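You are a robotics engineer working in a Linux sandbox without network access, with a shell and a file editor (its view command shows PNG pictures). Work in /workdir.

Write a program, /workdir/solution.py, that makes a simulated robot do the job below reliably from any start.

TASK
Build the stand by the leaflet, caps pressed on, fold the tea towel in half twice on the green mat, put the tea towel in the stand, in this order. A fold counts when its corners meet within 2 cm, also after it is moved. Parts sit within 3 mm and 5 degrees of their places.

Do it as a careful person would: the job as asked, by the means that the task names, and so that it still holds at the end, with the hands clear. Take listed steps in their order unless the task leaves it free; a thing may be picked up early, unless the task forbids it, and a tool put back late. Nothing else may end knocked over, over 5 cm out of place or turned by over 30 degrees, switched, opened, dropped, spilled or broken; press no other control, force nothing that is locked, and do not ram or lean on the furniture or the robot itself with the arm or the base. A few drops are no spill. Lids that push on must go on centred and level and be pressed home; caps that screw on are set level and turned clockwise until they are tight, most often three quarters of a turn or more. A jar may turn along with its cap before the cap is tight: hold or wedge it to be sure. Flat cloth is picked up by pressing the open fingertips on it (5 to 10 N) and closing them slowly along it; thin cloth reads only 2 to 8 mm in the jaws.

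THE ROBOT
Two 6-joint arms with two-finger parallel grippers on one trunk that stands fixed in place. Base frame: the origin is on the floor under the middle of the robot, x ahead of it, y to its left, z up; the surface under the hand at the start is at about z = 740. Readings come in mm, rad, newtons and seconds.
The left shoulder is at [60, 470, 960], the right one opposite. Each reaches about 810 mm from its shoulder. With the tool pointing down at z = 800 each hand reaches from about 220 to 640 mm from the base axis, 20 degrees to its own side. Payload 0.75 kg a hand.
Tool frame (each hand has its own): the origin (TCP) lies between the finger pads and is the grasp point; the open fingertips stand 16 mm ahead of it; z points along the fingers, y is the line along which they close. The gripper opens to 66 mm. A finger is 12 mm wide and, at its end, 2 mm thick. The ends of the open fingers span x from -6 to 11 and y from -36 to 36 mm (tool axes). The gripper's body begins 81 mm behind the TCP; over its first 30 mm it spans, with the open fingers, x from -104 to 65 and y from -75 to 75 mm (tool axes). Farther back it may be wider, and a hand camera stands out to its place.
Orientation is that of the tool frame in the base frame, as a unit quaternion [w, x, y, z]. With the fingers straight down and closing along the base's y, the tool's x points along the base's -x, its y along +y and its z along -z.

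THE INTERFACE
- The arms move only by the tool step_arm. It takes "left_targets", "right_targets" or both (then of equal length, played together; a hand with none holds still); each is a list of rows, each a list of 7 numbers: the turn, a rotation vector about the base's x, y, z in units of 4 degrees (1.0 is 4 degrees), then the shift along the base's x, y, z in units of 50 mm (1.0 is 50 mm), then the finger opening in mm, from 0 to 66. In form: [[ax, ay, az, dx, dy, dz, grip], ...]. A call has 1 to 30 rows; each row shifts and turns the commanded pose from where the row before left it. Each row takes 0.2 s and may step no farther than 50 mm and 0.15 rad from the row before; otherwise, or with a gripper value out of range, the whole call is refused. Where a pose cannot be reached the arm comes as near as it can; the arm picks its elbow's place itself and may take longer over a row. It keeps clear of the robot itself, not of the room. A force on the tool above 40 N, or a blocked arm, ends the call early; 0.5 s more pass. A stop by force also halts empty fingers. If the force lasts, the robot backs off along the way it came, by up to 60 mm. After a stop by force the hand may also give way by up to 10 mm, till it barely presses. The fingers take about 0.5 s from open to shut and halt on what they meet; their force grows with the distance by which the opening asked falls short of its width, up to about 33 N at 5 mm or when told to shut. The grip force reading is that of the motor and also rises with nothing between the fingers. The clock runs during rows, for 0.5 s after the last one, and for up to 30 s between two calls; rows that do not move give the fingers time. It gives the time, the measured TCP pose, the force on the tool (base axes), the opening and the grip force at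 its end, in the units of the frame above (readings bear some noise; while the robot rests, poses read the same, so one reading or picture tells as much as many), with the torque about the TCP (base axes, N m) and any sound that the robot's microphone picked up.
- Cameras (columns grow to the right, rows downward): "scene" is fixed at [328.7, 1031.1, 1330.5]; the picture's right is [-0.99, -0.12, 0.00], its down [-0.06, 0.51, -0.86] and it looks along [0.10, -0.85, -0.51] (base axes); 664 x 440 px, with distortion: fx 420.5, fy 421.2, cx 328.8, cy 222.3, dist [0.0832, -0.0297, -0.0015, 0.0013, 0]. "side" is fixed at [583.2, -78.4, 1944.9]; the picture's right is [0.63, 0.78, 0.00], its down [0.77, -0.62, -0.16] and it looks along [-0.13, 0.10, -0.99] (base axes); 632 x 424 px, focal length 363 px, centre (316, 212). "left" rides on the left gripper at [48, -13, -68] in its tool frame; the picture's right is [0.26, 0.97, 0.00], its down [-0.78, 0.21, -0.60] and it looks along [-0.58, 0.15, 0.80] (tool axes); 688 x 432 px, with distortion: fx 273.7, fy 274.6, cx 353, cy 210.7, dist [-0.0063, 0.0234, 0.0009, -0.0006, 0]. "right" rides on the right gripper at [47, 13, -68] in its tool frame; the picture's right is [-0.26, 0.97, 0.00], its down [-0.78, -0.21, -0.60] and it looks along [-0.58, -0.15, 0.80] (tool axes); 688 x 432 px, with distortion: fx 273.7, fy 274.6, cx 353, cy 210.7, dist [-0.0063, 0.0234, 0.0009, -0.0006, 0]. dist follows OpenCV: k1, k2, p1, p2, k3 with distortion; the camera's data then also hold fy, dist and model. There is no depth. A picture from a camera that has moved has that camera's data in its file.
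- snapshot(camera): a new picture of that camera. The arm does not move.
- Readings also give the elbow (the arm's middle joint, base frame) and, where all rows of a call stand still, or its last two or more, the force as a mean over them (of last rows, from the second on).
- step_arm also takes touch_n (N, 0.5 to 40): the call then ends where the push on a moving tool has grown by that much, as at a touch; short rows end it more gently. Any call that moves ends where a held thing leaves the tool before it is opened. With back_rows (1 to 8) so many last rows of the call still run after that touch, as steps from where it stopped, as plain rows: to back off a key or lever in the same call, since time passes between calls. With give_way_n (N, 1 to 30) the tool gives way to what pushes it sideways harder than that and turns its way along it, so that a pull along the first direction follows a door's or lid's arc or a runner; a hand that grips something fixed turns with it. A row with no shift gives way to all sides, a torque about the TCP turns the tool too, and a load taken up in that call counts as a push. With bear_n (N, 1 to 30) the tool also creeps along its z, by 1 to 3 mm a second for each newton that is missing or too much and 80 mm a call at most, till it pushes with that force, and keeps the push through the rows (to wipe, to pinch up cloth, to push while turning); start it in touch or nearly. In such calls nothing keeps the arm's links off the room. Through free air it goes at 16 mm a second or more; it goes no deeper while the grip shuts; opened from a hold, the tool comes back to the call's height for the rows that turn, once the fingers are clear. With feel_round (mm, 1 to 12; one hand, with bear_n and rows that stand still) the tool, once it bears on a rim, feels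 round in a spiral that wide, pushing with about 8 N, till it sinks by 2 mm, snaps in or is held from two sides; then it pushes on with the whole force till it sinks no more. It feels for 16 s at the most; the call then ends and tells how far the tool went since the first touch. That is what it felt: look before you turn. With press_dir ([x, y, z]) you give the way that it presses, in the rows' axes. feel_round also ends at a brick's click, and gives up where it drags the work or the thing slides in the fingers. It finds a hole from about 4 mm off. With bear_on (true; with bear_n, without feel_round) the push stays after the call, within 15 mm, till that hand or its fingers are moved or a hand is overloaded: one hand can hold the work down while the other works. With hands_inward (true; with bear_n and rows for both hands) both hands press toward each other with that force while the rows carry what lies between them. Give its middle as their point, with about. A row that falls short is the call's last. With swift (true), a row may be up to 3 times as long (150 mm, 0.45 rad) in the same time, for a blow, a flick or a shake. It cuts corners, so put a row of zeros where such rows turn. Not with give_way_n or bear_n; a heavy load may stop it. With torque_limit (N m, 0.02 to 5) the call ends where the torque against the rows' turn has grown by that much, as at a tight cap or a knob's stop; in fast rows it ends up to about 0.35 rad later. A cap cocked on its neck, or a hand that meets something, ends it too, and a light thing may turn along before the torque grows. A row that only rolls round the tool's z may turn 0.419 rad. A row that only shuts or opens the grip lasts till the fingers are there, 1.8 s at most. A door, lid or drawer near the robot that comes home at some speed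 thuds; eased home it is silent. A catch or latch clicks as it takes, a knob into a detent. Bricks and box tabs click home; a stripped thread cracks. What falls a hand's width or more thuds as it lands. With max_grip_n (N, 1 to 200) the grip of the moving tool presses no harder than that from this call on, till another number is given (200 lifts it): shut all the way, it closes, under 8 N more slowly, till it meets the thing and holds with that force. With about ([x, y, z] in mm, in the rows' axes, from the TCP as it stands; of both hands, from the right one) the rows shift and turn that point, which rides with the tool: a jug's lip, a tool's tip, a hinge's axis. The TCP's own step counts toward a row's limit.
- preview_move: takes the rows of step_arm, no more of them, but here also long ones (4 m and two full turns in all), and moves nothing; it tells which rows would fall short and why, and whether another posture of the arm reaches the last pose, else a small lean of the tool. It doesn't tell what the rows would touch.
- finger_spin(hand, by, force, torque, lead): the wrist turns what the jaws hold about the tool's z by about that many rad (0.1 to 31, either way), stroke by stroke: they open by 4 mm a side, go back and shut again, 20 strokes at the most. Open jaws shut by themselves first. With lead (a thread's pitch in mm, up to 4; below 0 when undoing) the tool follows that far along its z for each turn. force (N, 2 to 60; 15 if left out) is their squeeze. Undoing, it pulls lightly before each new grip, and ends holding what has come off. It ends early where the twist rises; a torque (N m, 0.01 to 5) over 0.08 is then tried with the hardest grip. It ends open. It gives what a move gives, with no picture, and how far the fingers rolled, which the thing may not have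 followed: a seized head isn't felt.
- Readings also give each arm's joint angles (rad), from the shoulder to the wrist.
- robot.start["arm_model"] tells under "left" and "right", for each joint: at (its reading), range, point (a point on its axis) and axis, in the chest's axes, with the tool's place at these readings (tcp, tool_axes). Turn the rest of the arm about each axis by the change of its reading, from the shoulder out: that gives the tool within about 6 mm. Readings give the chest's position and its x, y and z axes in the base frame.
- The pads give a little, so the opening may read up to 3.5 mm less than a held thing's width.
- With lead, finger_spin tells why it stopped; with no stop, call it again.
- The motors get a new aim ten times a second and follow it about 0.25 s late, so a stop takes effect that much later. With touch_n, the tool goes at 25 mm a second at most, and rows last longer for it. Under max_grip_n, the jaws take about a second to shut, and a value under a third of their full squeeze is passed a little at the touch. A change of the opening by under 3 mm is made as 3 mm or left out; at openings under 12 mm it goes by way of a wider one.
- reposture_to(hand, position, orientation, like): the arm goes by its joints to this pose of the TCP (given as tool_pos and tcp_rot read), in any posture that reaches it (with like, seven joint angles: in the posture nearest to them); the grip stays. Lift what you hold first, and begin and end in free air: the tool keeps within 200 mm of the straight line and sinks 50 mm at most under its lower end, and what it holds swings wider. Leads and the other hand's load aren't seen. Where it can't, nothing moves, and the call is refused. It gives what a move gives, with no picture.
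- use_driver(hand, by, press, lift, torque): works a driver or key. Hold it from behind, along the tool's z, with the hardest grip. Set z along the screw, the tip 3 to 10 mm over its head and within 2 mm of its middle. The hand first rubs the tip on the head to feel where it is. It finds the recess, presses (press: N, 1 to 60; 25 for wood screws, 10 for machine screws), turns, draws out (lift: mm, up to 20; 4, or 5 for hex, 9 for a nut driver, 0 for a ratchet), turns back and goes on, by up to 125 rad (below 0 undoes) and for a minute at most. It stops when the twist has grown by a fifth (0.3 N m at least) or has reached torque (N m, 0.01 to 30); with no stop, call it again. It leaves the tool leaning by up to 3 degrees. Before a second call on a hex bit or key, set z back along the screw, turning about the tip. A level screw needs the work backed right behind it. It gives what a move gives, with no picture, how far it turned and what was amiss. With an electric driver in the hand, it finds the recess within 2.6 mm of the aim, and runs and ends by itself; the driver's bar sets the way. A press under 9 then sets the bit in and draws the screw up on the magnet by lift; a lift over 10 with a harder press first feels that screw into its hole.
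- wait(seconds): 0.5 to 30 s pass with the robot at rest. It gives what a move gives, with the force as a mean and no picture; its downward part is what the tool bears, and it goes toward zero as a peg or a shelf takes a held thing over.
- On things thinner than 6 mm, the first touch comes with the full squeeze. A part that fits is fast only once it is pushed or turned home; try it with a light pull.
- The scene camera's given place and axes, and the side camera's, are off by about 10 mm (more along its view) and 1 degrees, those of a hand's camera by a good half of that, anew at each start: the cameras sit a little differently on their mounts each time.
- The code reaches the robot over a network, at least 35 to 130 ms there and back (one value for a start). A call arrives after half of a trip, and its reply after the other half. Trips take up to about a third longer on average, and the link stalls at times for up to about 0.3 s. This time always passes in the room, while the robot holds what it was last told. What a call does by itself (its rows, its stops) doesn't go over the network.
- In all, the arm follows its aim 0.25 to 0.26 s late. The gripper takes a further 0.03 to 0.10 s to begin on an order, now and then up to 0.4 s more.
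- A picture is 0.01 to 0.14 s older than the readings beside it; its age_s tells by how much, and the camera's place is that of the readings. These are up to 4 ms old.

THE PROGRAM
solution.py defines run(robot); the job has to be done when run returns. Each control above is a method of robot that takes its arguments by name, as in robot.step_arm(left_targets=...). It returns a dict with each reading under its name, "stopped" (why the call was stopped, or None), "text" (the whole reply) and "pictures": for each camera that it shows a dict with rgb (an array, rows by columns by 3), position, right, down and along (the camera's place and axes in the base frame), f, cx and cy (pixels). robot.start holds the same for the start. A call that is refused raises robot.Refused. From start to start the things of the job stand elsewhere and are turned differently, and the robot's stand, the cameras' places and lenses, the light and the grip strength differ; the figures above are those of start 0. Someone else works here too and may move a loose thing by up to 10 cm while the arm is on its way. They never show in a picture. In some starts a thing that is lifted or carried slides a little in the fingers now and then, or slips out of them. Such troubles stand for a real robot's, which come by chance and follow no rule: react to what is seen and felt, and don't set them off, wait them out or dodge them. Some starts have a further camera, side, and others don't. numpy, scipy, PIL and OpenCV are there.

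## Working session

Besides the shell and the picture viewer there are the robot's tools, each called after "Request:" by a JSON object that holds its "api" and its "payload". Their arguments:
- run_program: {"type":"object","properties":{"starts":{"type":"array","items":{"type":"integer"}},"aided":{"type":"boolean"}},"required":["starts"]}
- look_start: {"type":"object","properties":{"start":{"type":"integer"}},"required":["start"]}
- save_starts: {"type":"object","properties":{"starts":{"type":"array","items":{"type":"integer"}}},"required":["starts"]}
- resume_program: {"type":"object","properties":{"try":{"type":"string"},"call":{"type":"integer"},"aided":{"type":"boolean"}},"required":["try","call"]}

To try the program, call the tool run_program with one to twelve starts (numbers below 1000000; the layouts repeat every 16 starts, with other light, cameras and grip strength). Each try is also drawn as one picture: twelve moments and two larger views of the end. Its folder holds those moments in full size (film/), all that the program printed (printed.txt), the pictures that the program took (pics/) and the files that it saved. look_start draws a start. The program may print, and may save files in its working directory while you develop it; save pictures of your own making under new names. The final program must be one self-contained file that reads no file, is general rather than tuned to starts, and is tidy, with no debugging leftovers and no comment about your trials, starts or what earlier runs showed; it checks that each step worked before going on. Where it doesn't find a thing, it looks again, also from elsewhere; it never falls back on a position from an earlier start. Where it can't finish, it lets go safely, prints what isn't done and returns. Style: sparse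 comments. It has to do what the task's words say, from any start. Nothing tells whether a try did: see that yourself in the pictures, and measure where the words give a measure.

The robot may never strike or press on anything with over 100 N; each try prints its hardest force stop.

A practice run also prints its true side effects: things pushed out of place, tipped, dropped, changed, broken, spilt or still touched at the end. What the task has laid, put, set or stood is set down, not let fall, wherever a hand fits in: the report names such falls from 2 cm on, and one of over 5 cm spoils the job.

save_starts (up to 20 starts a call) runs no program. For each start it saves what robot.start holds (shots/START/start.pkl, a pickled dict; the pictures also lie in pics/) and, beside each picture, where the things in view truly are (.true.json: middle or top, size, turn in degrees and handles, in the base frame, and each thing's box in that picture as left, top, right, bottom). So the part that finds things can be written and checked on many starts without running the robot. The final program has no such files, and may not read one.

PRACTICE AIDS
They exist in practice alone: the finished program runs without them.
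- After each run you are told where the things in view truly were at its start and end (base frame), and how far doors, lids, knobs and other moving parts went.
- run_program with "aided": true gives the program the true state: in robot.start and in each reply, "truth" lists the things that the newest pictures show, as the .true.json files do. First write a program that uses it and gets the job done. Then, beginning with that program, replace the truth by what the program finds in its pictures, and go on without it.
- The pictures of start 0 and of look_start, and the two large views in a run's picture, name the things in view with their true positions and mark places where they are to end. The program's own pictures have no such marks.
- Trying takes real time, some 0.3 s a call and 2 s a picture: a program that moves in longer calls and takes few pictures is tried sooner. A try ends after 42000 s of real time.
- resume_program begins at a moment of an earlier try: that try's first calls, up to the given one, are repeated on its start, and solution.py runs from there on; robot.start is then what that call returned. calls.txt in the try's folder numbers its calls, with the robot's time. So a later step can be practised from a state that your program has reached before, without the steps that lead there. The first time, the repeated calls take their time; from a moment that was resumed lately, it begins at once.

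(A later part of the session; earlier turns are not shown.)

```bash
cd /workdir && cat src/f_hand.py src/g_build.py
```

```text
# ---------------------------------------------------------------- looking, taking and setting down

CAMERA_TURN = rad(14.5)
CLEAR = TABLE + 145


def leaned(arm, pose, pivot=None, margin=0.1):
    """The pose, leaned away from the shoulder about pivot just enough to be in reach."""
    pivot = pose[:3, 3] if pivot is None else pivot
    axis = toward(arm.natural_heading(pivot) - np.pi / 2)
    for angle in rad(np.arange(0, 60, 2.0)):
        option = frame(pivot, spin(axis * angle)) @ shifted(pose, -pivot)
        if arm.margin(option) > margin:
            return option
    return pose


def view_pose(arm, target, heading, distance, slant=9.0, tilt=0.0):
    """The camera faces heading and sees target slant degrees below its picture's top, tilt degrees off the vertical."""
    pose = tool_pose(target, heading - arm.side * CAMERA_TURN)
    sight = rz(heading) @ ry(np.pi - rad(slant)) @ UP
    pose = shifted(pose, -distance * sight - pose[:3, :3] @ arm.mount[:3, 3])
    pose = frame(target, spin(toward(heading - np.pi / 2) * rad(tilt - slant))) @ shifted(pose, -target)
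    return leaned(arm, pose, target, 0.15)


def tip_pose(point, heading, pitch=0.0):
    """The tool with the lowest corner of its fingertips at point."""
    pose = tool_pose(point, heading, pitch)
    return shifted(pose, -pose[:3, :3] @ [8 * np.tanh(pitch * 8), 0, TIP])


def least_pitch(arm, point, heading, margin=0.12):
    for pitch in rad(np.arange(0, 41, 2.5)):
        if arm.margin(tip_pose(point, heading, pitch)) > margin:
            break
    return pitch


def handy(arm, point, heading):
    """heading or its opposite, whichever suits the wrist; it is biased toward the middle of the table."""
    best = arm.natural_heading(point) - 0.25 * arm.side
    return best + wrap(heading - best, np.pi)


class Hands(Rig):
    """Moves that serve every kind of part."""

    def travel(self, arm, *poses, height=CLEAR, opening=None):
        """Goes to the first pose over the given height, and on through the others."""
        start, end = arm.goal, poses[0]
        over = [leaned(arm, raised(pose, height - pose[2, 3]), margin=0.0) for pose in (start, end) if pose[2, 3] < height - 1]
        if opening is not None and start[2, 3] < height - 1:
            self.move(arm, over.pop(0))
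        arm.grip = arm.grip if opening is None else opening
        self.move(arm, *over, *poses)

    def rest(self, arm):
        self.travel(arm, tool_pose(arm.shoulder + [280, 0, 20], 0))

    def look(self, arm, target, heading, distance, slant=9.0, tilt=9.0, tag=''):
        self.travel(arm, view_pose(arm, target, heading, distance, slant, tilt), opening=OPEN if arm.grip else None)
        return self.shoot(arm, tag)

    def grasp(self, arm, pose, opening):
        """Comes down along the fingers and shuts them; returns the width held."""
        back = -pose[:3, 2]
        self.travel(arm, shifted(pose, 45 * back), shifted(pose, 22 * back), opening=opening)
        self.settle(arm, within=2.5, tries=2)
        self.lower(arm, pose)
        return self.jaws(arm, 0)

    def lower(self, arm, pose):
        """Comes down to pose, the last of the way by the readings."""
        self.move(arm, raised(pose, 5), speed=50)
        for _ in range(2):
            left = arm.pose[2, 3] - pose[2, 3]
            if left > 1.2:
                self.sink(arm, [raised(arm.goal, -min(left - 0.3, 7))], arm.aim - arm.reading_for(arm.goal), 4.0)

    def let_go(self, arm, by=14.0):
        self.jaws(arm, min(arm.opening + by, OPEN))
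        self.move(arm, leaned(arm, shifted(arm.goal, -30 * arm.goal[:3, 2]), margin=0.0), speed=100)

    def sink(self, arm, poses, bias, step):
        """Goes through poses in short rows, with the offset of the aim that home_in has found."""
        rows = []
        for a, b in zip([arm.goal] + poses, poses):
            count = int(norm((b - a)[:3, 3]) / step) + 1
            rows += [arm.reading_for(blend(a, b, (k + 1) / count)) + bias for k in range(count)]
        arm.goal = poses[-1]
        return self.send({arm: rows + rows[-1:]})

    def press(self, arm, forces, floor):
        """Pushes straight down with each force in turn, following what gives way until the tool is down to floor."""
        for force in forces:
            arm.goal = frame(at_height(arm.goal[:3, 3], arm.pose[2, 3]), arm.goal[:3, :3])
            if arm.goal[2, 3] < floor:
                break
            aim = arm.pushing(arm.reading_for(arm.goal), force)
            stopped = self.send({arm: [(arm.aim + aim) / 2, aim, aim]})
            say('   press', force, (arm.pose - arm.goal)[:3, 3], deg(turn_of(arm.pose @ inverse(arm.goal))), arm.force)  #dev
            if stopped:
                self.resync(arm, arm.pose)
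                break

    def drag(self, pulls, heading, depth):
        """Presses the open fingertips on spots and pulls them along: {arm: (from, to)}."""
        pitches = {arm: max(least_pitch(arm, spot, heading) for spot in ends) for arm, ends in pulls.items()}

        def poses(end, height):
            return {arm: [tip_pose(ends[end] + height * UP, heading, pitches[arm])] for arm, ends in pulls.items()}

        for arm in pulls:
            self.travel(arm, *poses(0, 40)[arm], *poses(0, 12)[arm], opening=OPEN)
        self.settle(*pulls, within=2)
        self.move_together(poses(0, -depth), speed=30)
        self.move_together(poses(1, -depth), speed=40, pressing=True)
        self.move_together(poses(1, 50), speed=100)


# ---------------------------------------------------------------- building the stand

MIDDLE = np.array([430.0, 0.0, CLOTH])
SWAP = np.array([350.0, 0.0, CLOTH])
ACROSS = rz(np.pi / 2)
LEAFLET = [(LONG, frame([0, -DOWEL_Y, 0])), (LONG, frame([0, DOWEL_Y, 0])),
           (SHORT, frame([DOWEL_X, 0, 11], ACROSS)), (SHORT, frame([-DOWEL_X, 0, 11], ACROSS)),
           (LONG, frame([0, -DOWEL_Y, 22])), (LONG, frame([0, DOWEL_Y, 22])),
           (SHORT, frame([DOWEL_X, 0, 33], ACROSS)), (SHORT, frame([-DOWEL_X, 0, 33], ACROSS)),
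           (BOARD, frame([DOWEL_X, 0, 44], ACROSS))]
LEFT_VIEWS = ((300, 420, 5), (410, 330, 5), (520, 430, 5), (640, 350, 12), (750, 400, 25))
RIGHT_VIEWS = ((330, -430, 5), (500, -380, 5))
LEFT_SIDE, RIGHT_SIDE = ((200, 60), (900, 780)), ((180, -780), (820, -100))
PECKS = np.array([[-0.5, 0, 0], [-0.5, 0, 0], [-2.2, 0, 0], [0, 1.7, 0], [0, -1.7, 0], [1.5, 0, 0], [-2, 2, 0], [-2, -2, 0]])


def spine(bar, pose):
    return apply(pose, np.linspace(*bar.holes, 40)[2:-2])


class Builder(Hands):
    """Puts the stand together. The left hand passes the parts to the right one by laying them on the towel."""

    def __init__(self, robot):
        super().__init__(robot)
        self.mat, self.stand, self.board, self.slats, self.caps, self.built = None, None, None, [], [], []

    def prepare(self):
        shots = []
        for arm in self.arms:
            self.resync(arm, tool_pose(arm.shoulder + [260, 0, 40], 0))
        for arm in self.arms:
            for pose in calibration_poses(arm, MIDDLE):
                self.move(arm, pose)
                shots.append(self.shoot(arm, 'cal'))
            self.rest(arm)
        if calibrate(self.arms, shots, MIDDLE) > 1:
            raise Trouble('the hand cameras could not be calibrated')
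        self.mat = find_mat(shots)

    def survey(self, arm, views):
        return [self.look(arm, np.array([x, y, TRAY]), 0, 370, 10, tilt, 'survey') for x, y, tilt in views]

    def survey_slats(self):
        shots = self.survey(self.left, LEFT_VIEWS)
        self.slats, self.caps = find_slats(shots, *LEFT_SIDE), find_caps(shots, *LEFT_SIDE)
        say('SLATS', *['%s(%d,%d,%d)%.2f' % (bar.name[0], *pose[:3, 3], merit) for bar, pose, merit in self.slats], np.array(self.caps).ravel())  #dev

    def survey_stand(self):
        shots = self.survey(self.right, RIGHT_VIEWS)
        self.stand, reds = find_stand(shots, *RIGHT_SIDE)
        if reds < 0.3:
            raise Trouble('the base of the stand was not found')
        return shots

    def stand_shape(self):
        corners = [apply(spot, block) for bar, spot in self.built for block in bar.shape.blocks]
        return stand_shape([(pair.min(0), pair.max(0)) for pair in corners])

    def measure_stand(self, bar=None, held=None):
        """Brings the stand's pose up to date from two close views."""
        for _ in range(2):
            ahead = bearing(self.stand[:, 0])
            shots = [self.look(self.right, apply(self.stand, spot), ahead + turn, 270, 12, tilt, 'stand')
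                     for spot, turn, tilt in (([-100, 60, 0], -0.2, 16), ([100, -60, 0], 1.5, 18))]
            if bar:
                shots = [shot.without(bar.shape.corners, shot.tool @ held) for shot in shots]
            shape = self.stand_shape()
            pose = search(shape, self.stand, shots, np.array([6, 6, 0, 0, 0, 2]))
            pose, support = fit(shape, pose, shots, np.array([3, 3, 1, 0.1, 0.1, 1]))
            say('STAND', pose[:3, 3], float(deg(bearing(pose[:, 0]))), support, 'moved', (inverse(self.stand) @ pose)[:3, 3], deg(turn_of(inverse(self.stand) @ pose)))  #dev
            keep('stand', self.calls, pose, len(self.built))  #dev
            if support > 0.6:
                self.stand = pose
                return shots
            self.survey_stand()
        raise Trouble('the stand was not found')

    def stand_stays(self, bar, held):
        """Whether one more look finds the stand where it was."""
        shot = self.look(self.right, apply(self.stand, [-100, 60, 0]), bearing(self.stand[:, 0]) - 0.2, 230, 12, 16, 'check')
        shot = shot.without(bar.shape.corners, shot.tool @ held)
        pose, support = fit(self.stand_shape(), self.stand, [shot], np.array([1, 1, 0.3, 0.1, 0.1, 0.3]))
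        say('   check', support, (inverse(self.stand) @ pose)[:3, 3])  #dev
        return support > 0.5 and norm((pose - self.stand)[:2, 3]) < 1.5

    def measure(self, arm, bar, guess):
        """The pose of the bar that lies nearest to guess, and the closest picture of it."""
        for _ in range(3):
            centre, shots = apply(guess, [0, 0, SLAT_HEIGHT]), []
            for distance, tilt in ((190, 9), (250, 20)):
                shots.append(self.look(arm, centre, handy(arm, centre, bearing(guess[:, 1])), distance, tilt=tilt, tag='bar'))
                if bar is BOARD:
                    found = [find_board(shots[-1], guess)]
                else:
                    found = [slat[1:] for slat in find_slats(shots, centre[:2] - 220, centre[:2] + 220) if slat[0] is bar]
                found = [option for option in found if norm(option[0][:2, 3] - centre[:2]) < 130]
                pose, merit = min(found or [(guess, 0)], key=lambda option: norm(option[0][:2, 3] - centre[:2]))
                say('BAR', bar.name, pose[:3, 3], float(deg(bearing(pose[:, 0]))), float(merit), len(found))  #dev
                if merit > (0.55 if bar is BOARD else 0.7):
                    break
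            if merit < 0.45:
                break
            if norm(pose[:2, 3] - centre[:2]) < 20:
                return pose, shots[0]
            guess = pose
        raise Trouble(f'a {bar.name} is not where it was')

    def take(self, arm, bar, pose):
        """Grips a bar in its middle; returns its pose in the hand."""
        tips = apply(pose, [0, 0, SIGN_TOP - 22 if bar is BOARD else 3.5])
        grip = tool_pose(tips + TIP * UP, handy(arm, tips, bearing(pose[:, 0])))
        grip = leaned(arm, grip, tips, margin=0.03)
        grip = raised(grip, 6 * np.abs(grip[2, :2]).sum())
        width = self.grasp(arm, grip, 22 if bar is BOARD else 32)
        say('TAKE', arm.name, bar.name, width, (inverse(arm.pose) @ pose)[:3, 3], deg(np.arcsin(grip[2, :2])))  #dev
        if abs(width - (7 if bar is BOARD else 17)) > 2.5:
            self.let_go(arm)
            raise Trouble(f'the {arm.name} hand missed a {bar.name}')
        return squared(inverse(arm.pose) @ pose)

    def put(self, arm, held, pose, height, *by_way_of):
        """Sets the held thing down at pose, carrying it at the given height."""
        tool = pose @ inverse(held)
        self.travel(arm, *by_way_of, raised(tool, height - pose[2, 3]), raised(tool, 20), height=height + (tool - pose)[2, 3])
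        self.lower(arm, tool)
        self.let_go(arm)

    def lay_on_swap(self, arm, bar, held, height):
        pose = frame(SWAP, rz(0 if held[0, 0] < 0 else np.pi))
        level = height + held[2, 3]
        self.put(arm, held, pose, height, frame([410, 0.8 * arm.goal[1, 3], level], arm.goal[:3, :3]))
        return pose

    def park_board(self, shots):
        """Moves the price board from the base to a bare spot of the table."""
        arm = self.right
        pose, _ = self.measure(arm, BOARD, self.stand @ frame(axes=ACROSS))
        footprint = [[x, y, 0] for x in range(-120, 121, 10) for y in (-20, 0, 20)]
        spots = [raised(self.stand @ frame([x, y, 0]), TABLE - BASE) for x, y in ((0, -190), (40, -190), (80, -190), (0, -170))]
        spot = max(spots, key=lambda spot: min(share_of(WOOD, apply(spot, footprint), shots), 0.95))
        held = self.take(arm, BOARD, pose)
        self.board = spot if held[0, 0] < 0 else spot @ HALF_TURN
        self.put(arm, held, self.board, BASE + WOOD_TOP + 22)

    def bring_near(self, bar, pose):
        """Drags a slat that lies beyond a good grip toward the robot, as far as the table is bare."""
        arm = self.left
        centre = apply(pose, [0, 0, SLAT_HEIGHT])
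        heading = arm.natural_heading(centre)
        heading += wrap(bearing(pose[:, 1]) - heading, np.pi)
        ahead = toward(heading)
        shot = self.look(arm, centre - 125 * ahead, heading, 260, 4, 4, 'lane')
        lanes = [spine(bar, shifted(pose, -step * ahead - SLAT_HEIGHT * UP)) for step in range(25, 130, 5)]
        by = -max(10 + 5 * np.cumprod([share_of(WOOD, lane, [shot]) > 0.9 for lane in lanes]).sum(), 20) * ahead
        say('DRAG', centre, by)  #dev
        self.drag({arm: (centre + 2 * ahead, centre + 2 * ahead + by)}, heading, 3)
        return shifted(pose, by)

    def pass_slat(self, bar):
        """The left hand lays the nearest slat of a kind where the right one reaches it."""
        arm = self.left
        if not any(slat[0] is bar for slat in self.slats):
            self.survey_slats()
        options = [k for k, slat in enumerate(self.slats) if slat[0] is bar]
        if not options:
            raise Trouble(f'no {bar.name} was found')
        nearest = min(options, key=lambda k: (self.slats[k][2] < 0.75, norm(self.slats[k][1][:2, 3] - arm.shoulder[:2])))
        pose, shot = self.measure(arm, bar, self.slats.pop(nearest)[1])
        for _ in range(3):
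            grip = leaned(arm, tool_pose(pose[:3, 3] + TIP * UP, bearing(pose[:, 0])), pose[:3, 3], margin=0.03)
            if abs(grip[2, 1]) < np.sin(rad(13)):
                break
            pose, shot = self.measure(arm, bar, self.bring_near(bar, pose))
        held = self.take(arm, bar, pose)
        covered = np.isin(shot.colour_at(spine(bar, pose)), (PALE, RED))
        end = 1 if pose[1, 0] < 0 else -1
        if covered[::-end][:3].all():
            say('COVERED', covered.astype(int))  #dev
            self.move(arm, raised(arm.goal, 4), shifted(raised(arm.goal, 4), -end * (40 + 7 * covered.sum()) * pose[:3, 0]), speed=80)
        pose = self.lay_on_swap(arm, bar, held, TABLE + 48)
        self.rest(arm)
        return pose

    def take_to_mount(self, bar, guess):
        """The right hand takes a bar; returns its exact pose in the hand and the pivot that the camera reads for it."""
        arm = self.right
        pose, _ = self.measure(arm, bar, guess)
        if pose[:3, 0] @ guess[:3, 0] < 0:
            pose = pose @ HALF_TURN
        held = self.take(arm, bar, pose)
        shot = self.shoot(arm, 'ref')
        pose, support = fit(bar.shape, shot.tool @ held, [shot], np.array([0.01, 1, 0.1, 0.1, 0.1, 0.5]))
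        held = inverse(shot.tool) @ pose
        say('HELD', held[:3, 3], float(deg(wrap(bearing(held[:, 0]), np.pi))), deg(held[2, :2]), support)  #dev
        return held, pivot_in_hand(shot, bar, held)

    def mount(self, bar, spot, held, zero):
        """Threads the held bar on its two dowels and lowers it to its place; False if it is still in the hand."""
        arm, first, ends = self.right, held, bar.holes * [1, 1, 0]
        tool = self.stand @ spot @ inverse(held)
        if bar is not BOARD and tool[:3, 0] @ toward(handy(arm, tool[:3, 3], heading_of(tool))) > 0:
            spot = spot @ HALF_TURN
        tops = np.where(apply(spot, ends)[:, 0] > 0, WOOD_TOP, RED_TOP)
        entry = frame([0, 0, tops.mean() - spot[2, 3]], ry((tops[0] - tops[1]) / bar.span))

        def in_hand(tag):
            return pivoted(first, pivot_in_hand(self.shoot(arm, tag), bar, first) - zero)

        def heights():
            return apply(inverse(self.stand) @ arm.pose @ held, ends)[:, 2]

        for attempt in range(3):
            if attempt or not self.stand_stays(bar, held):
                self.measure_stand(bar, held)
            place = self.stand @ spot
            place = shifted(place, rz(arm.natural_heading(place[:3, 3])) @ PECKS[self.misses % len(PECKS)])
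            aim = place @ entry @ inverse(held)
            self.travel(arm, raised(aim, 20), height=BASE + WOOD_TOP + 20 + held[2, 3])
            if norm(turn_of(in_hand('hover') @ inverse(held))) > rad(0.8 if bar is BOARD else 0.4):
                say('SLID')  #dev
                return False
            bias = self.home_in(arm, raised(aim, 5), within=0.45)
            reached = arm.goal @ held @ inverse(entry)
            at = (apply(inverse(self.stand @ spot @ entry) @ arm.pose @ held, ends) - ends).ravel()  #dev
            stopped = self.sink(arm, [raised(arm.goal, aim[2, 3] - 7 - arm.goal[2, 3])], bias, 2.5)
            if not stopped and heights().mean() > tops.mean() - 4.5:
                self.press(arm, [6, 10], tops.mean() - 5 + aim[2, 3] - (aim @ held)[2, 3] + self.stand[2, 3])
            held = in_hand('engaged')
            say('PECK', bar.name, PECKS[self.misses % len(PECKS)], heights() - tops, at, (apply(inverse(self.stand @ spot @ entry) @ arm.pose @ held, ends) - ends).ravel())  #dev
            if not stopped and (heights() < tops - 2.5).all():
                seat = frame(at_height(reached[:3, 3], place[2, 3]), rz(bearing(reached[:, 0]))) @ inverse(held)
                self.sink(arm, [raised(seat, max(tops.mean() - spot[2, 3] - 22, 2)), raised(seat, -2)], bias, 3.0)
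                if heights().mean() > spot[2, 3] + 2:
                    self.press(arm, [6, 10], seat[2, 3] + 1)
                say('SEAT', heights() - spot[2, 3], arm.force, (inverse(self.stand @ spot) @ arm.pose @ held)[:3, 3])  #dev
                if heights().mean() < spot[2, 3] + 3.5:
                    self.let_go(arm)
                    return True
            self.misses += 1
            self.move(arm, raised(arm.goal, BASE + WOOD_TOP + 22 + held[2, 3] - arm.goal[2, 3]), speed=60)
            held = in_hand('lifted')
            if norm(turn_of(held @ inverse(first))) > rad(5):
                break
        return False

    def add(self, bar, spot):
        self.misses = 0
        guess = self.board if bar is BOARD else self.pass_slat(bar)
        for _ in range(6):
            held, zero = self.take_to_mount(bar, guess)
            if self.mount(bar, spot, held, zero):
                self.built.append((bar, spot))
                shots = self.measure_stand()
                say('BUILT', len(self.built), float(share_of(bar.colour, spine(bar, self.stand @ spot), shots)), 'call', self.calls)  #dev
                return
            if bar is BOARD:
                self.put(self.right, held, guess, BASE + WOOD_TOP + 22)
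            else:
                guess = self.lay_on_swap(self.right, bar, held, BASE + WOOD_TOP + 22)
        raise Trouble(f'a {bar.name} does not go on its dowels')

    def measure_cap(self, arm, spot):
        for _ in range(3):
            heading = arm.natural_heading(spot)
            shots = [self.look(arm, spot, heading, 160, 14, 12, 'cap')]
            found = find_caps(shots, spot[:2] - 130, spot[:2] + 130)
            if not found:
                break
            aimed, spot = spot, min(found, key=lambda cap: norm(cap - spot))
            if norm(aimed - spot) < 25:
                shots.append(self.look(arm, spot, heading - arm.side * 0.5, 190, 14, 38, 'cap'))
                pose, overlap = cap_pose(shots, spot)
                say('CAP', pose[:3, 3], pose[:3, 2], overlap)  #dev
                if overlap > 0.8:
                    return pose
        raise Trouble('a cap is not where it was')

    def take_cap(self, arm, pose, grip):
        width = self.grasp(arm, grip, 38)
        say('TAKE cap', width, (inverse(arm.pose) @ pose)[:3, 3], deg(np.arcsin(grip[2, :2])))  #dev
        if not 19 < width < 25:
            self.let_go(arm)
            raise Trouble(f'the {arm.name} hand missed a cap')
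        held = inverse(arm.pose) @ pose
        held[1, 3] = 0
        return held

    def take_upright_cap(self, arm, pose):
        tips = pose[:3, 3] - 4.5 * UP
        grip = leaned(arm, tool_pose(tips + TIP * UP, arm.natural_heading(tips)), pose[:3, 3] + 3 * UP, margin=0.03)
        return self.take_cap(arm, frame(pose[:3, 3], rz(heading_of(grip))), grip)

    def turn_cap(self, arm, pose):
        """Takes a cap that is not upright with the hand leaning one way and sets it down leaning the other."""
        centre, head = pose[:3, 3], pose[:3, 2]
        heading = bearing(head) if head[2] > -0.9 else arm.natural_heading(centre)
        way = np.sign(toward(heading) @ toward(handy(arm, centre, heading)))
        grip = tool_pose(centre, handy(arm, centre, heading), -way * rad(33))
        grip = leaned(arm, shifted(grip, -9 * grip[:3, 2]), centre, margin=0.03)
        held = self.take_cap(arm, pose, grip)
        tool = tool_pose(SWAP, arm.natural_heading(SWAP) * 0.5, way * rad(35))
        place = frame(SWAP + 13 * UP, (tool @ held)[:3, :3])
        say('TURN', place[:3, 2])  #dev
        self.put(arm, held, place, TABLE + 55)
        return place[:3, 3]

    def pass_cap(self):
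        """The left hand stands a cap where the right one reaches it."""
        arm = self.left
        if not self.caps:
            self.survey_slats()
        if not self.caps:
            raise Trouble('no cap was found')
        self.caps.sort(key=lambda spot: -norm(spot - arm.shoulder))
        spot = self.caps.pop()
        for _ in range(4):
            pose = self.measure_cap(arm, spot)
            if pose[2, 2] > 0.9:
                break
            spot = self.turn_cap(arm, pose)
        else:
            raise Trouble('a cap does not stand upright')
        if norm(pose[:2, 3] - SWAP[:2]) > 35:
            held = self.take_upright_cap(arm, pose)
            pose = frame(SWAP + CAP_HEIGHT / 2 * UP, rz(arm.natural_heading(SWAP)))
            self.put(arm, held, pose, TABLE + 55)
        self.rest(arm)
        return pose[:3, 3]

    def add_cap(self, y):
        arm = self.right
        spot = self.pass_cap()
        held = self.take_upright_cap(arm, self.measure_cap(arm, spot))
        top = apply(self.stand, [-DOWEL_X, y, RED_TOP])
        heading = arm.natural_heading(top)
        shot = self.look(arm, top, heading, 125, 14, 10, 'stub')
        stub, overlap = match(STUB, frame(top), [shot], [red_near(shot, top - 5 * UP, 12)], [2, 2, 0, 0])
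        cap = shot.tool @ held
        seen, covers = match(CAP, cap, [shot], [red_near(shot, cap[:3, 3], 15)], [1, 1, 0, 0])
        say('STUB', stub[:3, 3] - top, overlap, 'in hand', (inverse(cap) @ seen)[:3, 3], covers)  #dev
        aim = frame(stub[:3, 3] + CAP_HEIGHT / 2 * UP, rz(heading - arm.side * CAMERA_TURN)) @ inverse(held)
        self.move(arm, raised(aim, 22))
        bias = self.home_in(arm, raised(aim, 4), within=0.3)
        self.shoot(arm, 'hovercap')
        self.sink(arm, [raised(arm.goal, -4)], bias, 1.0)
        arm.goal = aim
        say('   touch', (arm.pose - aim)[:3, 3], arm.force)  #dev
        self.press(arm, [3, 6, 10, 14, 18, 22, 26, 26], 0)
        self.shoot(arm, 'pressed')
        self.press(arm, [3], 0)
        self.let_go(arm)
        seat = apply(self.stand, [-DOWEL_X, y, SLATS_TOP + CAP_HEIGHT / 2])
        pose = self.measure_cap(arm, seat)
        say('CAPPED', pose[:3, 3] - seat)  #dev
        self.measure_stand()
```

```bash
cd /workdir && cat src/c_shot.py src/e_find.py
```

```text
# ---------------------------------------------------------------- pictures

UNSEEN, DARK, RED, TEAL, GREEN, WOOD, PALE = range(7)
CREAM = np.array([1.04, 1.0, 0.89])
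FINGER = (np.array([[8.5, 0, 16.5], [8.5, 2.5, 16.5], [-6.5, 0, 16], [-34, 8, -46], [-30, 10, -80],
                    [20, 24, -36], [16, 11, -21], [10, 60, -70]]),
          np.array([[17, 18, -29], [17, 45, -33], [14, 75, -44], [20, 10, -62], [10, 60, -70]]))


class Shot:
    """A picture of a hand camera, with the camera's calibrated pose."""

    def __init__(self, picture, arm):
        self.arm, self.opening = arm, arm.opening
        self.rgb = np.ascontiguousarray(picture['rgb'])
        self.lens = np.array([[picture['f'], 0, picture['cx']], [0, picture.get('fy', picture['f']), picture['cy']], [0, 0, 1]])
        self.dist = np.array(picture.get('dist', np.zeros(5)), float)
        self.read = arm.ik(camera_pose(picture) @ inverse(arm.mount))
        self.locate()
        self.smooth = cv2.GaussianBlur(self.rgb.astype(np.float32), (0, 0), 0.6)
        self.clear = self.beside_fingers()

    def locate(self):
        self.camera = self.arm.true_camera(self.read)
        self.tool = self.arm.fk(self.read + self.arm.offsets(self.read))

    def beside_fingers(self):
        mask = np.ones(self.rgb.shape[:2], np.uint8)
        for hull, side in itertools.product(FINGER, (-1, 1)):
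            local = apply(inverse(self.camera) @ self.tool, (hull + [0, self.opening / 2, 0]) * [1, side, 1])
            pixels = local[:, :2] / np.maximum(local[:, 2:], 2) * np.diag(self.lens)[:2] + self.lens[:2, 2]
            cv2.fillConvexPoly(mask, cv2.convexHull(pixels.round().astype(np.int32)), 0)
        return cv2.erode(mask, np.ones((5, 5)), borderValue=0)

    def cover(self, solids, pose):
        """The pixels that convex solids, each given by points on it, cover at pose."""
        mask = np.zeros_like(self.clear)
        for points in solids:
            points = apply(pose, points)
            ahead = points[(points - self.camera[:3, 3]) @ self.camera[:3, 2] > 10]
            if len(ahead):
                cv2.fillConvexPoly(mask, cv2.convexHull((8 * self.project(ahead)).round().astype(np.int32)), 1, shift=3)
        return mask

    def without(self, solids, pose):
        """The same picture with the pixels of those solids left out."""
        other = copy.copy(self)
        other.clear = self.clear & (1 - cv2.dilate(self.cover(solids, pose), np.ones((15, 15))))
        other.__dict__.pop('colours', None)
        return other

    def colours(self):
        """The colour class of each pixel."""
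        red, green, blue = np.moveaxis(self.smooth * self.arm.tint + 1, -1, 0)
        bright = green > 0.5 * np.percentile(green[self.clear > 0], 95)
        warm = np.log(red / blue)
        classes = np.select(
            [(red > 1.7 * green) & (red > 45), (red < 0.68 * green) & (blue > 0.87 * green) & (green > 30),
             (red < 0.72 * green) & (green > 30), (warm > 0.24) & (red > green) & (red > 60), bright & (red > 0.92 * green)],
            [RED, TEAL, GREEN, WOOD, PALE], DARK)
        return classes.astype(np.uint8) * self.clear

    def colour_at(self, points):
        return lookup(self.colours, self.project(points), cv2.INTER_NEAREST)

    def project(self, points):
        """Pixels of points in the base frame; far outside the picture for points beside or behind it."""
        local = (np.asarray(points, float) - self.camera[:3, 3]) @ self.camera[:3, :3]
        depth = np.maximum(local[..., 2], 1e-3)
        x, y = np.clip(local[..., 0] / depth, -3, 3), np.clip(local[..., 1] / depth, -3, 3)
        k1, k2, p1, p2, k3 = self.dist
        r2 = np.minimum(x * x + y * y, 3.0)
        radial = 1 + r2 * (k1 + r2 * (k2 + r2 * k3))
        u = x * radial + 2 * p1 * x * y + p2 * (r2 + 2 * x * x)
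        v = y * radial + p1 * (r2 + 2 * y * y) + 2 * p2 * x * y
        pixels = np.stack([u * self.lens[0, 0] + self.lens[0, 2], v * self.lens[1, 1] + self.lens[1, 2]], -1)
        return np.where(local[..., 2:] > 1, pixels, -1e4)

    def rays(self, pixels):
        flat = cv2.undistortPoints(np.asarray(pixels, float).reshape(-1, 1, 2), self.lens, self.dist)[:, 0]
        return np.c_[flat, np.ones(len(flat))] @ self.camera[:3, :3].T

    def on_plane(self, pixels, z):
        rays = self.rays(pixels)
        return self.camera[:3, 3] + rays * ((z - self.camera[2, 3]) / np.minimum(rays[:, 2:], -1e-3))


def lookup(image, pixels, smooth=cv2.INTER_LINEAR):
    """Values of an image at pixels of any shape; zero outside it."""
    grid = np.asarray(pixels, np.float32)
    flat = grid if grid.ndim == 3 else grid.reshape(-1, 1, 2)
    return cv2.remap(image, flat, None, smooth).reshape(grid.shape[:-1] + image.shape[2:])


class Chart:
    """A level grid of points, for seeing pictures as from straight above."""

    def __init__(self, low, high, cell):
        self.low, self.cell = np.array(low[:2], float), cell
        self.x, self.y = np.meshgrid(np.arange(low[0], high[0], cell), np.arange(low[1], high[1], cell))

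    def pixels(self, shot, z):
        return shot.project(np.stack([self.x, self.y, np.full_like(self.x, z)], -1))

    def colours(self, shots, z):
        """Colour classes at height z, each from the picture that sees the spot best."""
        classes, best = np.zeros(self.x.shape, np.uint8), np.full(self.x.shape, np.inf)
        for shot in shots:
            x, y, height = shot.camera[:3, 3] - z * UP
            seen = lookup(shot.colours, self.pixels(shot, z), cv2.INTER_NEAREST)
            cost = np.where(seen > 0, ((self.x - x) ** 2 + (self.y - y) ** 2 + height ** 2) / height, np.inf)
            classes, best = np.where(cost < best, seen, classes), np.minimum(cost, best)
        return classes

    def place(self, cells):
        return self.low + self.cell * np.asarray(cells, float)

    def cells(self, points):
        return (np.asarray(points, float)[..., :2] - self.low) / self.cell


# ---------------------------------------------------------------- self-calibration

CLOTH = TABLE + 1.0
ERROR_SPREAD = np.array([2, 1, 1, 4, 3, 3, 5, 5, 5, 0.5, 0.5, 0.5, 0.03, 0.05, 0.3, 0.3])


def calibration_poses(arm, centre):
    """Views of centre that differ in every joint."""
    poses = []
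    for heading, pitch, roll, distance, slant in (
            (0, 0, 0, 250, 18), (-55, 10, 20, 230, 25), (-100, -5, 0, 250, 10), (-20, 30, -25, 190, 10),
            (0, -18, 10, 170, 35), (55, 10, -15, 220, 20), (100, 0, 22, 240, 20), (20, 30, 25, 290, 10),
            (0, 15, 0, 330, 40)):
        axes = tool_pose(centre, arm.natural_heading(centre) + arm.side * rad(heading), rad(pitch), arm.side * rad(roll))
        sight = axes[:3, :3] @ ry(-rad(slant)) @ UP
        pose = shifted(axes, -distance * sight - axes[:3, :3] @ arm.mount[:3, 3])
        pose[2, 3] = max(pose[2, 3], TABLE + 115)
        for _ in range(40):
            if arm.margin(pose) > 0.15:
                poses.append(pose)
                break
            pose = shifted(pose, -10 * toward(arm.natural_heading(pose[:3, 3])))
    return poses


def shared_points(shots, centre):
    """Rays of the spots on the cloth's level that two pictures share: (picture, picture, ray, ray)."""
    chart = Chart(centre[:2] - [230, 290], centre[:2] + [230, 290], 0.8)
    sift, found = cv2.SIFT_create(900, contrastThreshold=0.02), []
    for shot in shots:
        pixels = chart.pixels(shot, CLOTH)
        grey = cv2.cvtColor(shot.rgb, cv2.COLOR_RGB2GRAY)
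        bright = cv2.erode((cv2.blur(grey, (5, 5)) > 0.3 * np.percentile(grey, 90)).astype(np.uint8), np.ones((9, 9)))
        mask = cv2.erode(lookup(bright, pixels, cv2.INTER_NEAREST), np.ones((9, 9)))
        keys, marks = sift.detectAndCompute(lookup(grey, pixels, cv2.INTER_CUBIC), mask)
        spots = chart.place(np.reshape([key.pt for key in keys], (-1, 2)))
        local = apply(inverse(shot.camera), np.c_[spots, np.full(len(spots), CLOTH)])
        found.append((spots, marks, local / local[:, 2:]))
    pairs, chance = [], np.random.default_rng(0)
    for i, j in itertools.combinations(range(len(shots)), 2):
        if min(len(found[i][0]), len(found[j][0])) < 15:
            continue
        near = cv2.BFMatcher().knnMatch(found[i][1], found[j][1], k=2)
        near = np.array([(m.queryIdx, m.trainIdx) for m, n in near if m.distance < 0.75 * n.distance])
        if len(near) < 15:
            continue
        _, good = cv2.findHomography(found[i][0][near[:, 0]], found[j][0][near[:, 1]], cv2.RANSAC, 1.5)
        if good is not None and good.sum() >= 15:
            pairs += [(i, j, found[i][2][a], found[j][2][b]) for a, b in chance.permutation(near[good[:, 0] > 0])[:40]]
    return pairs


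def balance(arm, shots, centre):
    """Takes the towel's cream as the measure of the camera's colour cast."""
    chart = Chart(centre[:2] - 100, centre[:2] + 100, 4.0)
    spots = np.concatenate([lookup(shot.smooth * shot.clear[..., None], chart.pixels(shot, CLOTH)).reshape(-1, 3)
                            for shot in shots if shot.arm is arm])
    spots = spots[(spots[:, 1] > 100) & (spots.max(1) < 245) & (spots[:, 0] > 0.85 * spots[:, 1])]
    if len(spots) > 500:
        arm.tint = (CREAM / np.median(spots / spots[:, 1:2], axis=0)).astype(np.float32)


def calibrate(arms, shots, centre):
    """Fits joint offsets and camera mounts so that all pictures agree; returns the misfit in pixels."""
    pairs = shared_points(shots, centre)
    if len(pairs) < 400:
        return np.inf
    first, second, out, back = (np.array(column) for column in zip(*pairs))

    def misfit(x):
        errors = dict(zip(arms, x.reshape(len(arms), -1)))
        cameras = np.array([shot.arm.true_camera(shot.read, errors[shot.arm]) for shot in shots])
        rays = np.einsum('nij,nj->ni', cameras[first, :3, :3], out)
        spots = cameras[first, :3, 3] + rays * (CLOTH - cameras[first, 2, 3:]) / rays[:, 2:]
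        seen = np.einsum('nji,nj->ni', cameras[second, :3, :3], spots - cameras[second, :3, 3])
        return (shots[0].lens[0, 0] * (seen[:, :2] / seen[:, 2:] - back[:, :2])).ravel()

    x, spread = np.zeros(16 * len(arms)), np.tile(ERROR_SPREAD, len(arms))
    for scale in (20.0, 3.0, 1.0, 0.7):
        weight = 0.15 / np.hypot(1, misfit(x) / scale)
        x = least_squares(lambda x: np.r_[weight * misfit(x), x / spread], x, max_nfev=8).x
    for arm, errors in zip(arms, x.reshape(len(arms), -1)):
        arm.errors = errors
        arm.goal = arm.pose
        say('cal', arm.name, errors)  #dev
    for shot in shots:
        shot.locate()
    for arm in arms:
        balance(arm, shots, centre)
    say('cal pairs', len(pairs), 'misfit', float(np.median(np.abs(misfit(x)))), np.bincount(np.r_[first, second]))  #dev
    return np.median(np.abs(misfit(x)))


# ---------------------------------------------------------------- the parts and how they are found

SLAT_WIDTH, SLAT_HEIGHT, HOLE, HOLE_INSET = 18.0, 11.0, 4.85, 10.0
BASE, TRAY = TABLE + 12.0, TABLE + 9.0
DOWEL_X, DOWEL_Y, DOWEL, RED_TOP, WOOD_TOP = 130.0, 100.0, 3.95, 55.0, 67.0
CAP_HEIGHT, SIGN_TOP, SLATS_TOP = 19.0, 53.0, 44.0
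MAT, TOWEL, STRIP, FOLDED = np.array([[170.0, 240.0], [140.0, 200.0], [70.0, 200.0], [70.0, 100.0]])
HALF_TURN = frame(axes=rz(np.pi))


class Bar:
    """A kind of slat. Its frame lies in the middle of its underside, with x along it."""

    def __init__(self, name, colour, length, sign=()):
        self.name, self.colour, self.length = name, colour, length
        self.span = length - 2 * HOLE_INSET
        self.block = np.array([[-length / 2, -SLAT_WIDTH / 2, 0], [length / 2, SLAT_WIDTH / 2, SLAT_HEIGHT]])
        self.holes = np.array([[side * self.span / 2, 0, SLAT_HEIGHT] for side in (-1, 1)])
        self.shape = Shape([self.block, *sign], rings=[(*hole, HOLE) for hole in self.holes])


LONG, SHORT = Bar('long slat', WOOD, 280.0), Bar('short slat', TEAL, 220.0)
BOARD = Bar('price board', DARK, 220.0, [[[-80, -3.8, SLAT_HEIGHT], [80, 3.8, SIGN_TOP]]])


def discs(*profile):
    return np.concatenate([ring(0, 0, z, radius, np.arange(28) * np.pi / 14)[0] for z, radius in profile])


# The cap's frame lies in its middle, with z toward its head; the stub's lies in the top of a red dowel.
CAP = [discs((-9.5, 11), (4, 11)), discs((4, 11), (6.5, 12), (8.5, 11.3), (9.5, 9.3))]
STUB = [discs((SLATS_TOP - RED_TOP, DOWEL), (-1, DOWEL), (0, DOWEL - 0.8))]


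def stand_shape(screens=()):
    """The stand's frame lies in the middle of the base's top, with x toward the wooden dowels."""
    rods = [(x, y, 0, WOOD_TOP if x > 0 else RED_TOP, DOWEL) for x in (-DOWEL_X, DOWEL_X) for y in (-DOWEL_Y, DOWEL_Y)]
    return Shape([[[-143, -113, -12], [143, 113, 0]]], rods, screens=screens)


def share_of(colour, points, shots):
    """Which share of the points has that colour, going by the pictures that see them."""
    seen = np.array([shot.colour_at(points) for shot in shots])
    return (seen == colour).sum(0).sum(-1) / np.maximum((seen > 0).sum(0).sum(-1), 1)


def best_rectangle(chart, merits, half_x, half_y, band, step):
    """The level pose (height zero) of the rectangle with the most merit just inside it and the least just outside.

    Also gives the share of its outline that the merits bear out.
    """
    reach = int((np.hypot(half_x, half_y) + band) / chart.cell)
    x, y = np.meshgrid(*[np.arange(-reach, reach + 1) * chart.cell] * 2)
    peaks = []
    for turn in rad(np.arange(-90, 90, step)):
        c, s = np.cos(turn), np.sin(turn)
        out = np.maximum(np.abs(c * x + s * y) - half_x, np.abs(c * y - s * x) - half_y)
        mask = (-np.clip(2 * out / chart.cell, -1, 1) * (np.abs(out) < band)).astype(np.float32)
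        merit = cv2.filter2D(merits.astype(np.float32), -1, mask, borderType=cv2.BORDER_CONSTANT) / np.abs(mask).sum()
        peaks.append((merit.max(), turn, chart.place(np.unravel_index(merit.argmax(), merit.shape)[::-1])))
    share, turn, spot = max(peaks, key=lambda peak: peak[0])
    return frame(at_height(spot, 0), rz(turn)), share


def find_holes(shot, chart, z):
    """Dark spots in wood or teal: (colour, place)."""
    holes, turns = [], np.arange(8) * np.pi / 4
    green = lookup(shot.smooth[..., 1] * shot.clear, chart.pixels(shot, z))
    around = np.sort([np.roll(green, (6.8 / chart.cell * toward(turn)[:2]).round().astype(int), (1, 0))
                      for turn in turns], axis=0)
    depth = cv2.GaussianBlur(green, (0, 0), 2.2 / chart.cell) / (around[1:4].mean(0) + 1)
    lowest = (depth == cv2.erode(depth, np.ones((11, 11)))) & (depth < 0.9) & (around[0] > 0)
    for spot in chart.place(np.argwhere(lowest)[:, ::-1]):
        rim = shot.colour_at(ring(*spot, z, 7.0, turns)[0])
        if shot.colour_at([[*spot, z]])[0] not in (UNSEEN, RED):
            holes += [(colour, at_height(spot, z)) for colour in (WOOD, TEAL) if (rim == colour).sum() >= 5]
    return holes


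def slat_guesses(shot, bar, holes):
    """Poses in which the bar might lie, going by two of the holes, or by one and the edges that run from it."""
    eye, line = shot.camera[:3, 3], np.linspace(12, bar.span - 40, 30)[:, None]
    for first, second in itertools.combinations(holes, 2):
        scale = bar.span / norm(second - first)
        middle = eye + scale * ((first + second) / 2 - eye) - SLAT_HEIGHT * UP
        if -8 < middle[2] - TABLE < 35 and share_of(bar.colour, first + line * unit(second - first), [shot]) > 0.6:
            yield frame(middle, rz(bearing(second - first)))
    axes = np.array([rz(turn) for turn in rad(np.arange(0, 360, 0.5))])
    for spot in holes:
        lanes = [spot + line * axes[:, None, :, 0] + side * axes[:, None, :, 1] for side in (-13, -5, 5, 13)]
        shades = [lookup(shot.smooth * shot.clear[..., None], shot.project(lane)) for lane in lanes]
        seen = np.min(shades, axis=(0, 3)) > 0
        steps = [np.minimum(norm(a - b, axis=2) / (norm(a + b, axis=2) + 1), 0.08) for a, b in (shades[:2], shades[2:])]
        filled = np.minimum(share_of(bar.colour, lanes[1], [shot]), share_of(bar.colour, lanes[2], [shot]))
        best = (filled + (seen * sum(steps)).sum(1) / (seen.sum(1) + 3)).argmax()
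        for level in (TABLE, TRAY) if filled[best] > 0.7 else ():
            hole = eye + (spot - eye) * (level + SLAT_HEIGHT - eye[2]) / (spot[2] - eye[2])
            yield frame(hole + bar.span / 2 * axes[best, :, 0] - SLAT_HEIGHT * UP, axes[best])


def find_slats(shots, low, high):
    """The slats that lie flat in a region: (bar, pose, merit), best first. One end may be covered."""
    chart, found = Chart(low, high, 1.0), []
    every = {shot: find_holes(shot, chart, TRAY + 7) for shot in shots}
    marks = {shot: shot.project([spot for _, spot in holes]) for shot, holes in every.items() if holes}
    for shot, holes in every.items():
        for bar in (LONG, SHORT):
            spine, spread = np.linspace(*bar.holes, 30), np.array([2, 2, 2, 0.1, 0.5, 1])
            for guess in slat_guesses(shot, bar, [spot for colour, spot in holes if colour == bar.colour]):
                pose, support = fit(bar.shape, guess, [shot], spread)
                if support > 0.5 and len(shots) > 1:
                    pose, support = fit(bar.shape, pose, shots, spread)
                colours = np.array([other.colour_at(apply(pose, spine)) for other in shots])
                if support > 0.5 and (colours == bar.colour).any(0).sum() > 10:
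                    matched = sum(any(norm(pixels - other.project(hole), axis=1).min() < 4 for other, pixels in marks.items())
                                  for hole in apply(pose, bar.holes))
                    found.append((bar, pose, support * np.sqrt(np.mean(colours.any(0))) * (0.6 + 0.2 * matched)))
    slats = []
    for bar, pose, merit in sorted(found, key=lambda slat: -slat[2]):
        if not any(lies_along(bar, pose, other, 14 if merit > 0.7 else 24) for _, other, _ in slats):
            slats.append((bar, pose, merit))
    return slats


def lies_along(bar, pose, other, within):
    ends = apply(inverse(other) @ pose, bar.holes)
    return abs(ends[:, 1].mean()) < within and abs(ends[:, 0].mean()) < bar.span / 2 and np.ptp(ends[:, 1]) < 50


def find_board(shot, near):
    """The price board standing within reach of a pose, and its merit. Its lettering faces its own y."""
    grey = shot.smooth.max(2)
    dark = (grey < 0.42 * np.percentile(grey[shot.clear > 0], 90)) & (shot.colours == DARK)
    merits = (2.0 * cv2.morphologyEx(dark.astype(np.uint8), cv2.MORPH_CLOSE, np.ones((9, 9))) - 1) * shot.clear
    chart = Chart(near[:2, 3] - 250, near[:2, 3] + 250, 2.0)
    level = raised(best_rectangle(chart, lookup(merits, chart.pixels(shot, near[2, 3] + 15)), 108, 14, 14, 1.0)[0], near[2, 3])
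    options = []
    for across in range(-15, 16, 3):
        pose = search(BOARD.shape, level @ frame([0, across, 0]), [shot], np.array([6, 1.5, 0, 0, 0, 1.5]), 1500)
        options.append(fit(BOARD.shape, pose, [shot], np.array([2, 2, 2, 0.1, 0.3, 1])))
    pose, support = max(options, key=lambda option: (merits * shot.cover(BOARD.shape.corners, option[0])).sum())
    side = np.sign(apply(inverse(pose), shot.camera[:3, 3])[1])
    face = apply(pose, [[x, 3.8 * side, z] for x in range(-70, 70, 2) for z in range(22, 44, 2)])
    shades = lookup(grey, shot.project(face))
    lettered = np.mean(shades > 1.6 * np.percentile(shades, 25)) > 0.06
    say('   board', pose[:3, 3], support, float(np.mean(shades > 1.6 * np.percentile(shades, 25))))  #dev
    filled = merits[shot.cover(BOARD.shape.corners, pose) > 0].mean()
    return pose if lettered == (side > 0) else pose @ HALF_TURN, support * (filled > 0.6)


def squared(held):
    """The pose in the hand that the pads give a bar: midway between them and parallel to them."""
    along, across = unit(held[:3, 0] * [1, 0, 1]), np.sign(held[1, 1]) * np.array([0, 1, 0])
    return frame(held[:3, 3] * [1, 0, 1], np.c_[along, across, np.cross(along, across)])


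def pivoted(held, angle):
    pads = np.array([1.0, 0.0, 11.0])
    return frame(pads, ry(angle)) @ shifted(held, -pads)


def pivot_in_hand(shot, bar, held):
    """How far a held bar has turned between the pads, going by its far hole or the edges of its sign."""
    if bar is BOARD:
        pose, _ = fit(bar.shape, shot.tool @ held, [shot], np.array([0.01, 0.1, 0.01, 0.01, 5, 0.01]))
        say('      pivot', float(deg(turn_of(inverse(shot.tool) @ pose @ inverse(held))[1])), _)  #dev
        return turn_of(inverse(shot.tool) @ pose @ inverse(held))[1]
    angles = rad(np.arange(-10, 10, 0.04))
    line = [[-np.sign(held[0, 0]) * (bar.span / 2 + x), y, SLAT_HEIGHT] for x in range(-9, 10) for y in (-1.5, 0, 1.5)]
    pixels = shot.project([apply(shot.tool @ pivoted(held, angle), line) for angle in angles])
    shades = lookup(shot.smooth[..., 1], pixels).reshape(len(angles), -1, 3).mean(2) + 5
    depth = shades[:, 5:14].mean(1) / np.minimum(shades[:, :4].mean(1), shades[:, 15:].mean(1))
    say('      pivot', float(deg(angles[depth.argmin()])), float(depth.min()))  #dev
    return angles[depth.argmin()]


def find_stand(shots, low, high):
    """The stand's rough pose, and whether its red dowels are where that puts them."""
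    chart = Chart(low, high, 3.0)
    colours = chart.colours(shots, BASE)
    pale = np.select([colours == PALE, (colours == WOOD) | (colours == GREEN) | (colours == RED)], [1, -1], 0)
    pose, shape = raised(best_rectangle(chart, pale, 143, 113, 20, 2.0)[0], BASE), stand_shape()
    pose = search(shape, pose, shots, np.array([6, 6, 0, 0, 0, 2]))
    pose, _ = fit(shape, pose, shots, np.array([3, 3, 2, 0.2, 0.2, 1]))
    shafts = [[-DOWEL_X, y, z] for y in (-DOWEL_Y, DOWEL_Y) for z in range(10, 54, 3)]
    pose = max((pose, pose @ HALF_TURN), key=lambda option: share_of(RED, apply(option, shafts), shots))
    return pose, share_of(RED, apply(pose, shafts), shots)


def solid_red(red, scale):
    """The parts of a red mask, at scale pixels to the mm, that are as broad as a cap; printed lines are not."""
    _, labels, stats, _ = cv2.connectedComponentsWithStats((~red).astype(np.uint8), connectivity=4)
    filled = (red | (stats[labels, cv2.CC_STAT_AREA] < 80 * scale ** 2)).astype(np.uint8)
    size = int(8 * scale) * 2 + 1
    core = cv2.morphologyEx(filled, cv2.MORPH_OPEN, cv2.getStructuringElement(cv2.MORPH_ELLIPSE, (size, size)))
    return filled & cv2.dilate(core, np.ones((int(scale) * 2 + 1,) * 2))


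def find_caps(shots, low, high):
    """Rough places of the red blobs of a cap's size."""
    level, chart, caps = TRAY + 8, Chart(low, high, 1.0), []
    for shot in shots:
        colours = lookup(shot.colours, chart.pixels(shot, level), cv2.INTER_NEAREST)
        _, _, stats, middles = cv2.connectedComponentsWithStats(solid_red(colours == RED, 1.0))
        for area, spot in zip(stats[1:, cv2.CC_STAT_AREA], chart.place(middles[1:])):
            if area < 1400:
                caps.append((norm(spot - shot.camera[:2, 3]), at_height(spot, level)))
    kept = []
    for _, spot in sorted(caps, key=lambda cap: cap[0]):
        if all(norm(spot - other) > 22 for other in kept):
            kept.append(spot)
    return kept


def red_near(shot, centre, reach):
    return (shot.colours == RED) & (shot.cover([discs((-reach, reach), (reach, reach))], frame(centre)) > 0)


def match(solids, pose, shots, blobs, steps):
    """Moves pose along x, y, z and about z until its outlines best cover the blobs; returns it and the overlap."""
    def overlap(pose):
        masks = [shot.cover(solids, pose) & shot.clear for shot in shots]
        both = sum(cv2.countNonZero(mask & blob) for mask, blob in zip(masks, blobs))
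        return both / max(sum(map(cv2.countNonZero, masks + blobs)) - both, 1)

    blobs, best = [blob.astype(np.uint8) for blob in blobs], -1.0
    moves = [move for move in np.r_[np.diag(steps), -np.diag(steps)] if move.any()]
    for share in (1, 0.5, 0.25, 0.1, 0.05):
        for _ in range(12):
            options = [frame(pose[:3, 3] + share * move[:3], rz(rad(share * move[3])) @ pose[:3, :3]) for move in moves]
            score, option = max(((overlap(option), option) for option in [pose] + options), key=lambda pair: pair[0])
            if score <= best:
                break
            best, pose = score, option
    return pose, best


def cap_pose(shots, spot):
    """The pose of the cap at spot, upright, on its side or on its head, and how well it fits."""
    blobs = [solid_red(red_near(shot, spot, 26), shot.lens[0, 0] / norm(spot - shot.camera[:3, 3])) for shot in shots]
    pose, overlap = match(CAP, frame(spot), shots, blobs, [3, 3, 3, 0])
    options = [match(CAP, frame(pose[:3, 3], axes), shots, blobs, [1, 1, 1, turn])
               for axes, turn in [(rx(np.pi), 0)] + [(rz(rad(turn)) @ ry(rad(86)), 15) for turn in range(0, 360, 60)]]
    other = max(options, key=lambda option: option[1])
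    say('   cap', pose[:3, 3], overlap, np.array([option[1] for option in options]))  #dev
    return other if other[1] > overlap + 0.015 else (pose, overlap)


def find_mat(shots):
    chart = Chart((200, -520), (780, 460), 4.0)
    colours = chart.colours(shots, TABLE)
    return raised(best_rectangle(chart, 1.0 * (colours == GREEN) - (colours == WOOD), *MAT, 20, 2.0)[0], CLOTH)


class ClothView:
    """Tells cloth from what it lies on in some pictures. Poses of cloth are level."""

    def __init__(self, shots, mat):
        self.shots, self.mat = shots, mat

    def merits(self, chart):
        colours = chart.colours(self.shots, CLOTH)
        local = apply(inverse(self.mat), np.stack([chart.x, chart.y, 0 * chart.x], -1))
        on_mat = (np.abs(local[..., :2]) < MAT - 6).all(-1)
        cloth = np.isin(colours, (PALE, RED)) | on_mat & np.isin(colours, (WOOD, DARK))
        return np.select([cloth, colours == UNSEEN], [1, 0], -1).astype(np.float32)

    def whole(self, half):
        """The rectangle of cloth with these half sizes, x pointing away from the robot, and how well it fits."""
        chart = Chart((150, -480), (780, 460), 3.0)
        pose, share = best_rectangle(chart, self.merits(chart), *half, 24, 2.0)
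        return raised(pose, CLOTH), share

    def corner(self, guess, side, legs, reach, turns=12):
        """The corner near guess, where the edge that x points out of meets the one on the given side, and how clear it is.

        legs are the lengths of the two edges to go by.
        """
        size = max(legs) + 1.5 * reach + 10
        chart, peaks = Chart(guess[:2, 3] - size, guess[:2, 3] + size, 1.0), []
        merits = self.merits(chart)
        x, y = np.meshgrid(*[np.arange(-leg - reach - 6, reach + 7) for leg in legs[::-1]], indexing='ij')
        spots, near = np.stack([x + 0.5, side * (y + 0.5), 0 * x], -1), np.maximum(np.abs(x), np.abs(y)) <= reach
        for turn in rad(np.arange(-turns, turns + 1, 1.5)):
            pose = guess @ frame(axes=rz(turn))
            seen = lookup(merits, chart.cells(apply(pose, spots - [0.5, side * 0.5, 0])), cv2.INTER_NEAREST)
            shares = []
            for axis, leg in enumerate(legs):
                steps = np.mean([(np.roll(seen, k, axis) > 0) & (np.roll(seen, -1 - k, axis) < 0) for k in range(5)], axis=0)
                total = np.cumsum(steps, 1 - axis)
                shares.append((total - np.roll(total, leg, 1 - axis)) / leg)
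            merit = np.sqrt(np.maximum(shares[0] * shares[1], 0)) * near
            peaks.append((merit.max(), pose @ frame(spots.reshape(-1, 3)[merit.argmax()])))
        share, pose = max(peaks, key=lambda peak: peak[0])
        return pose, share
```

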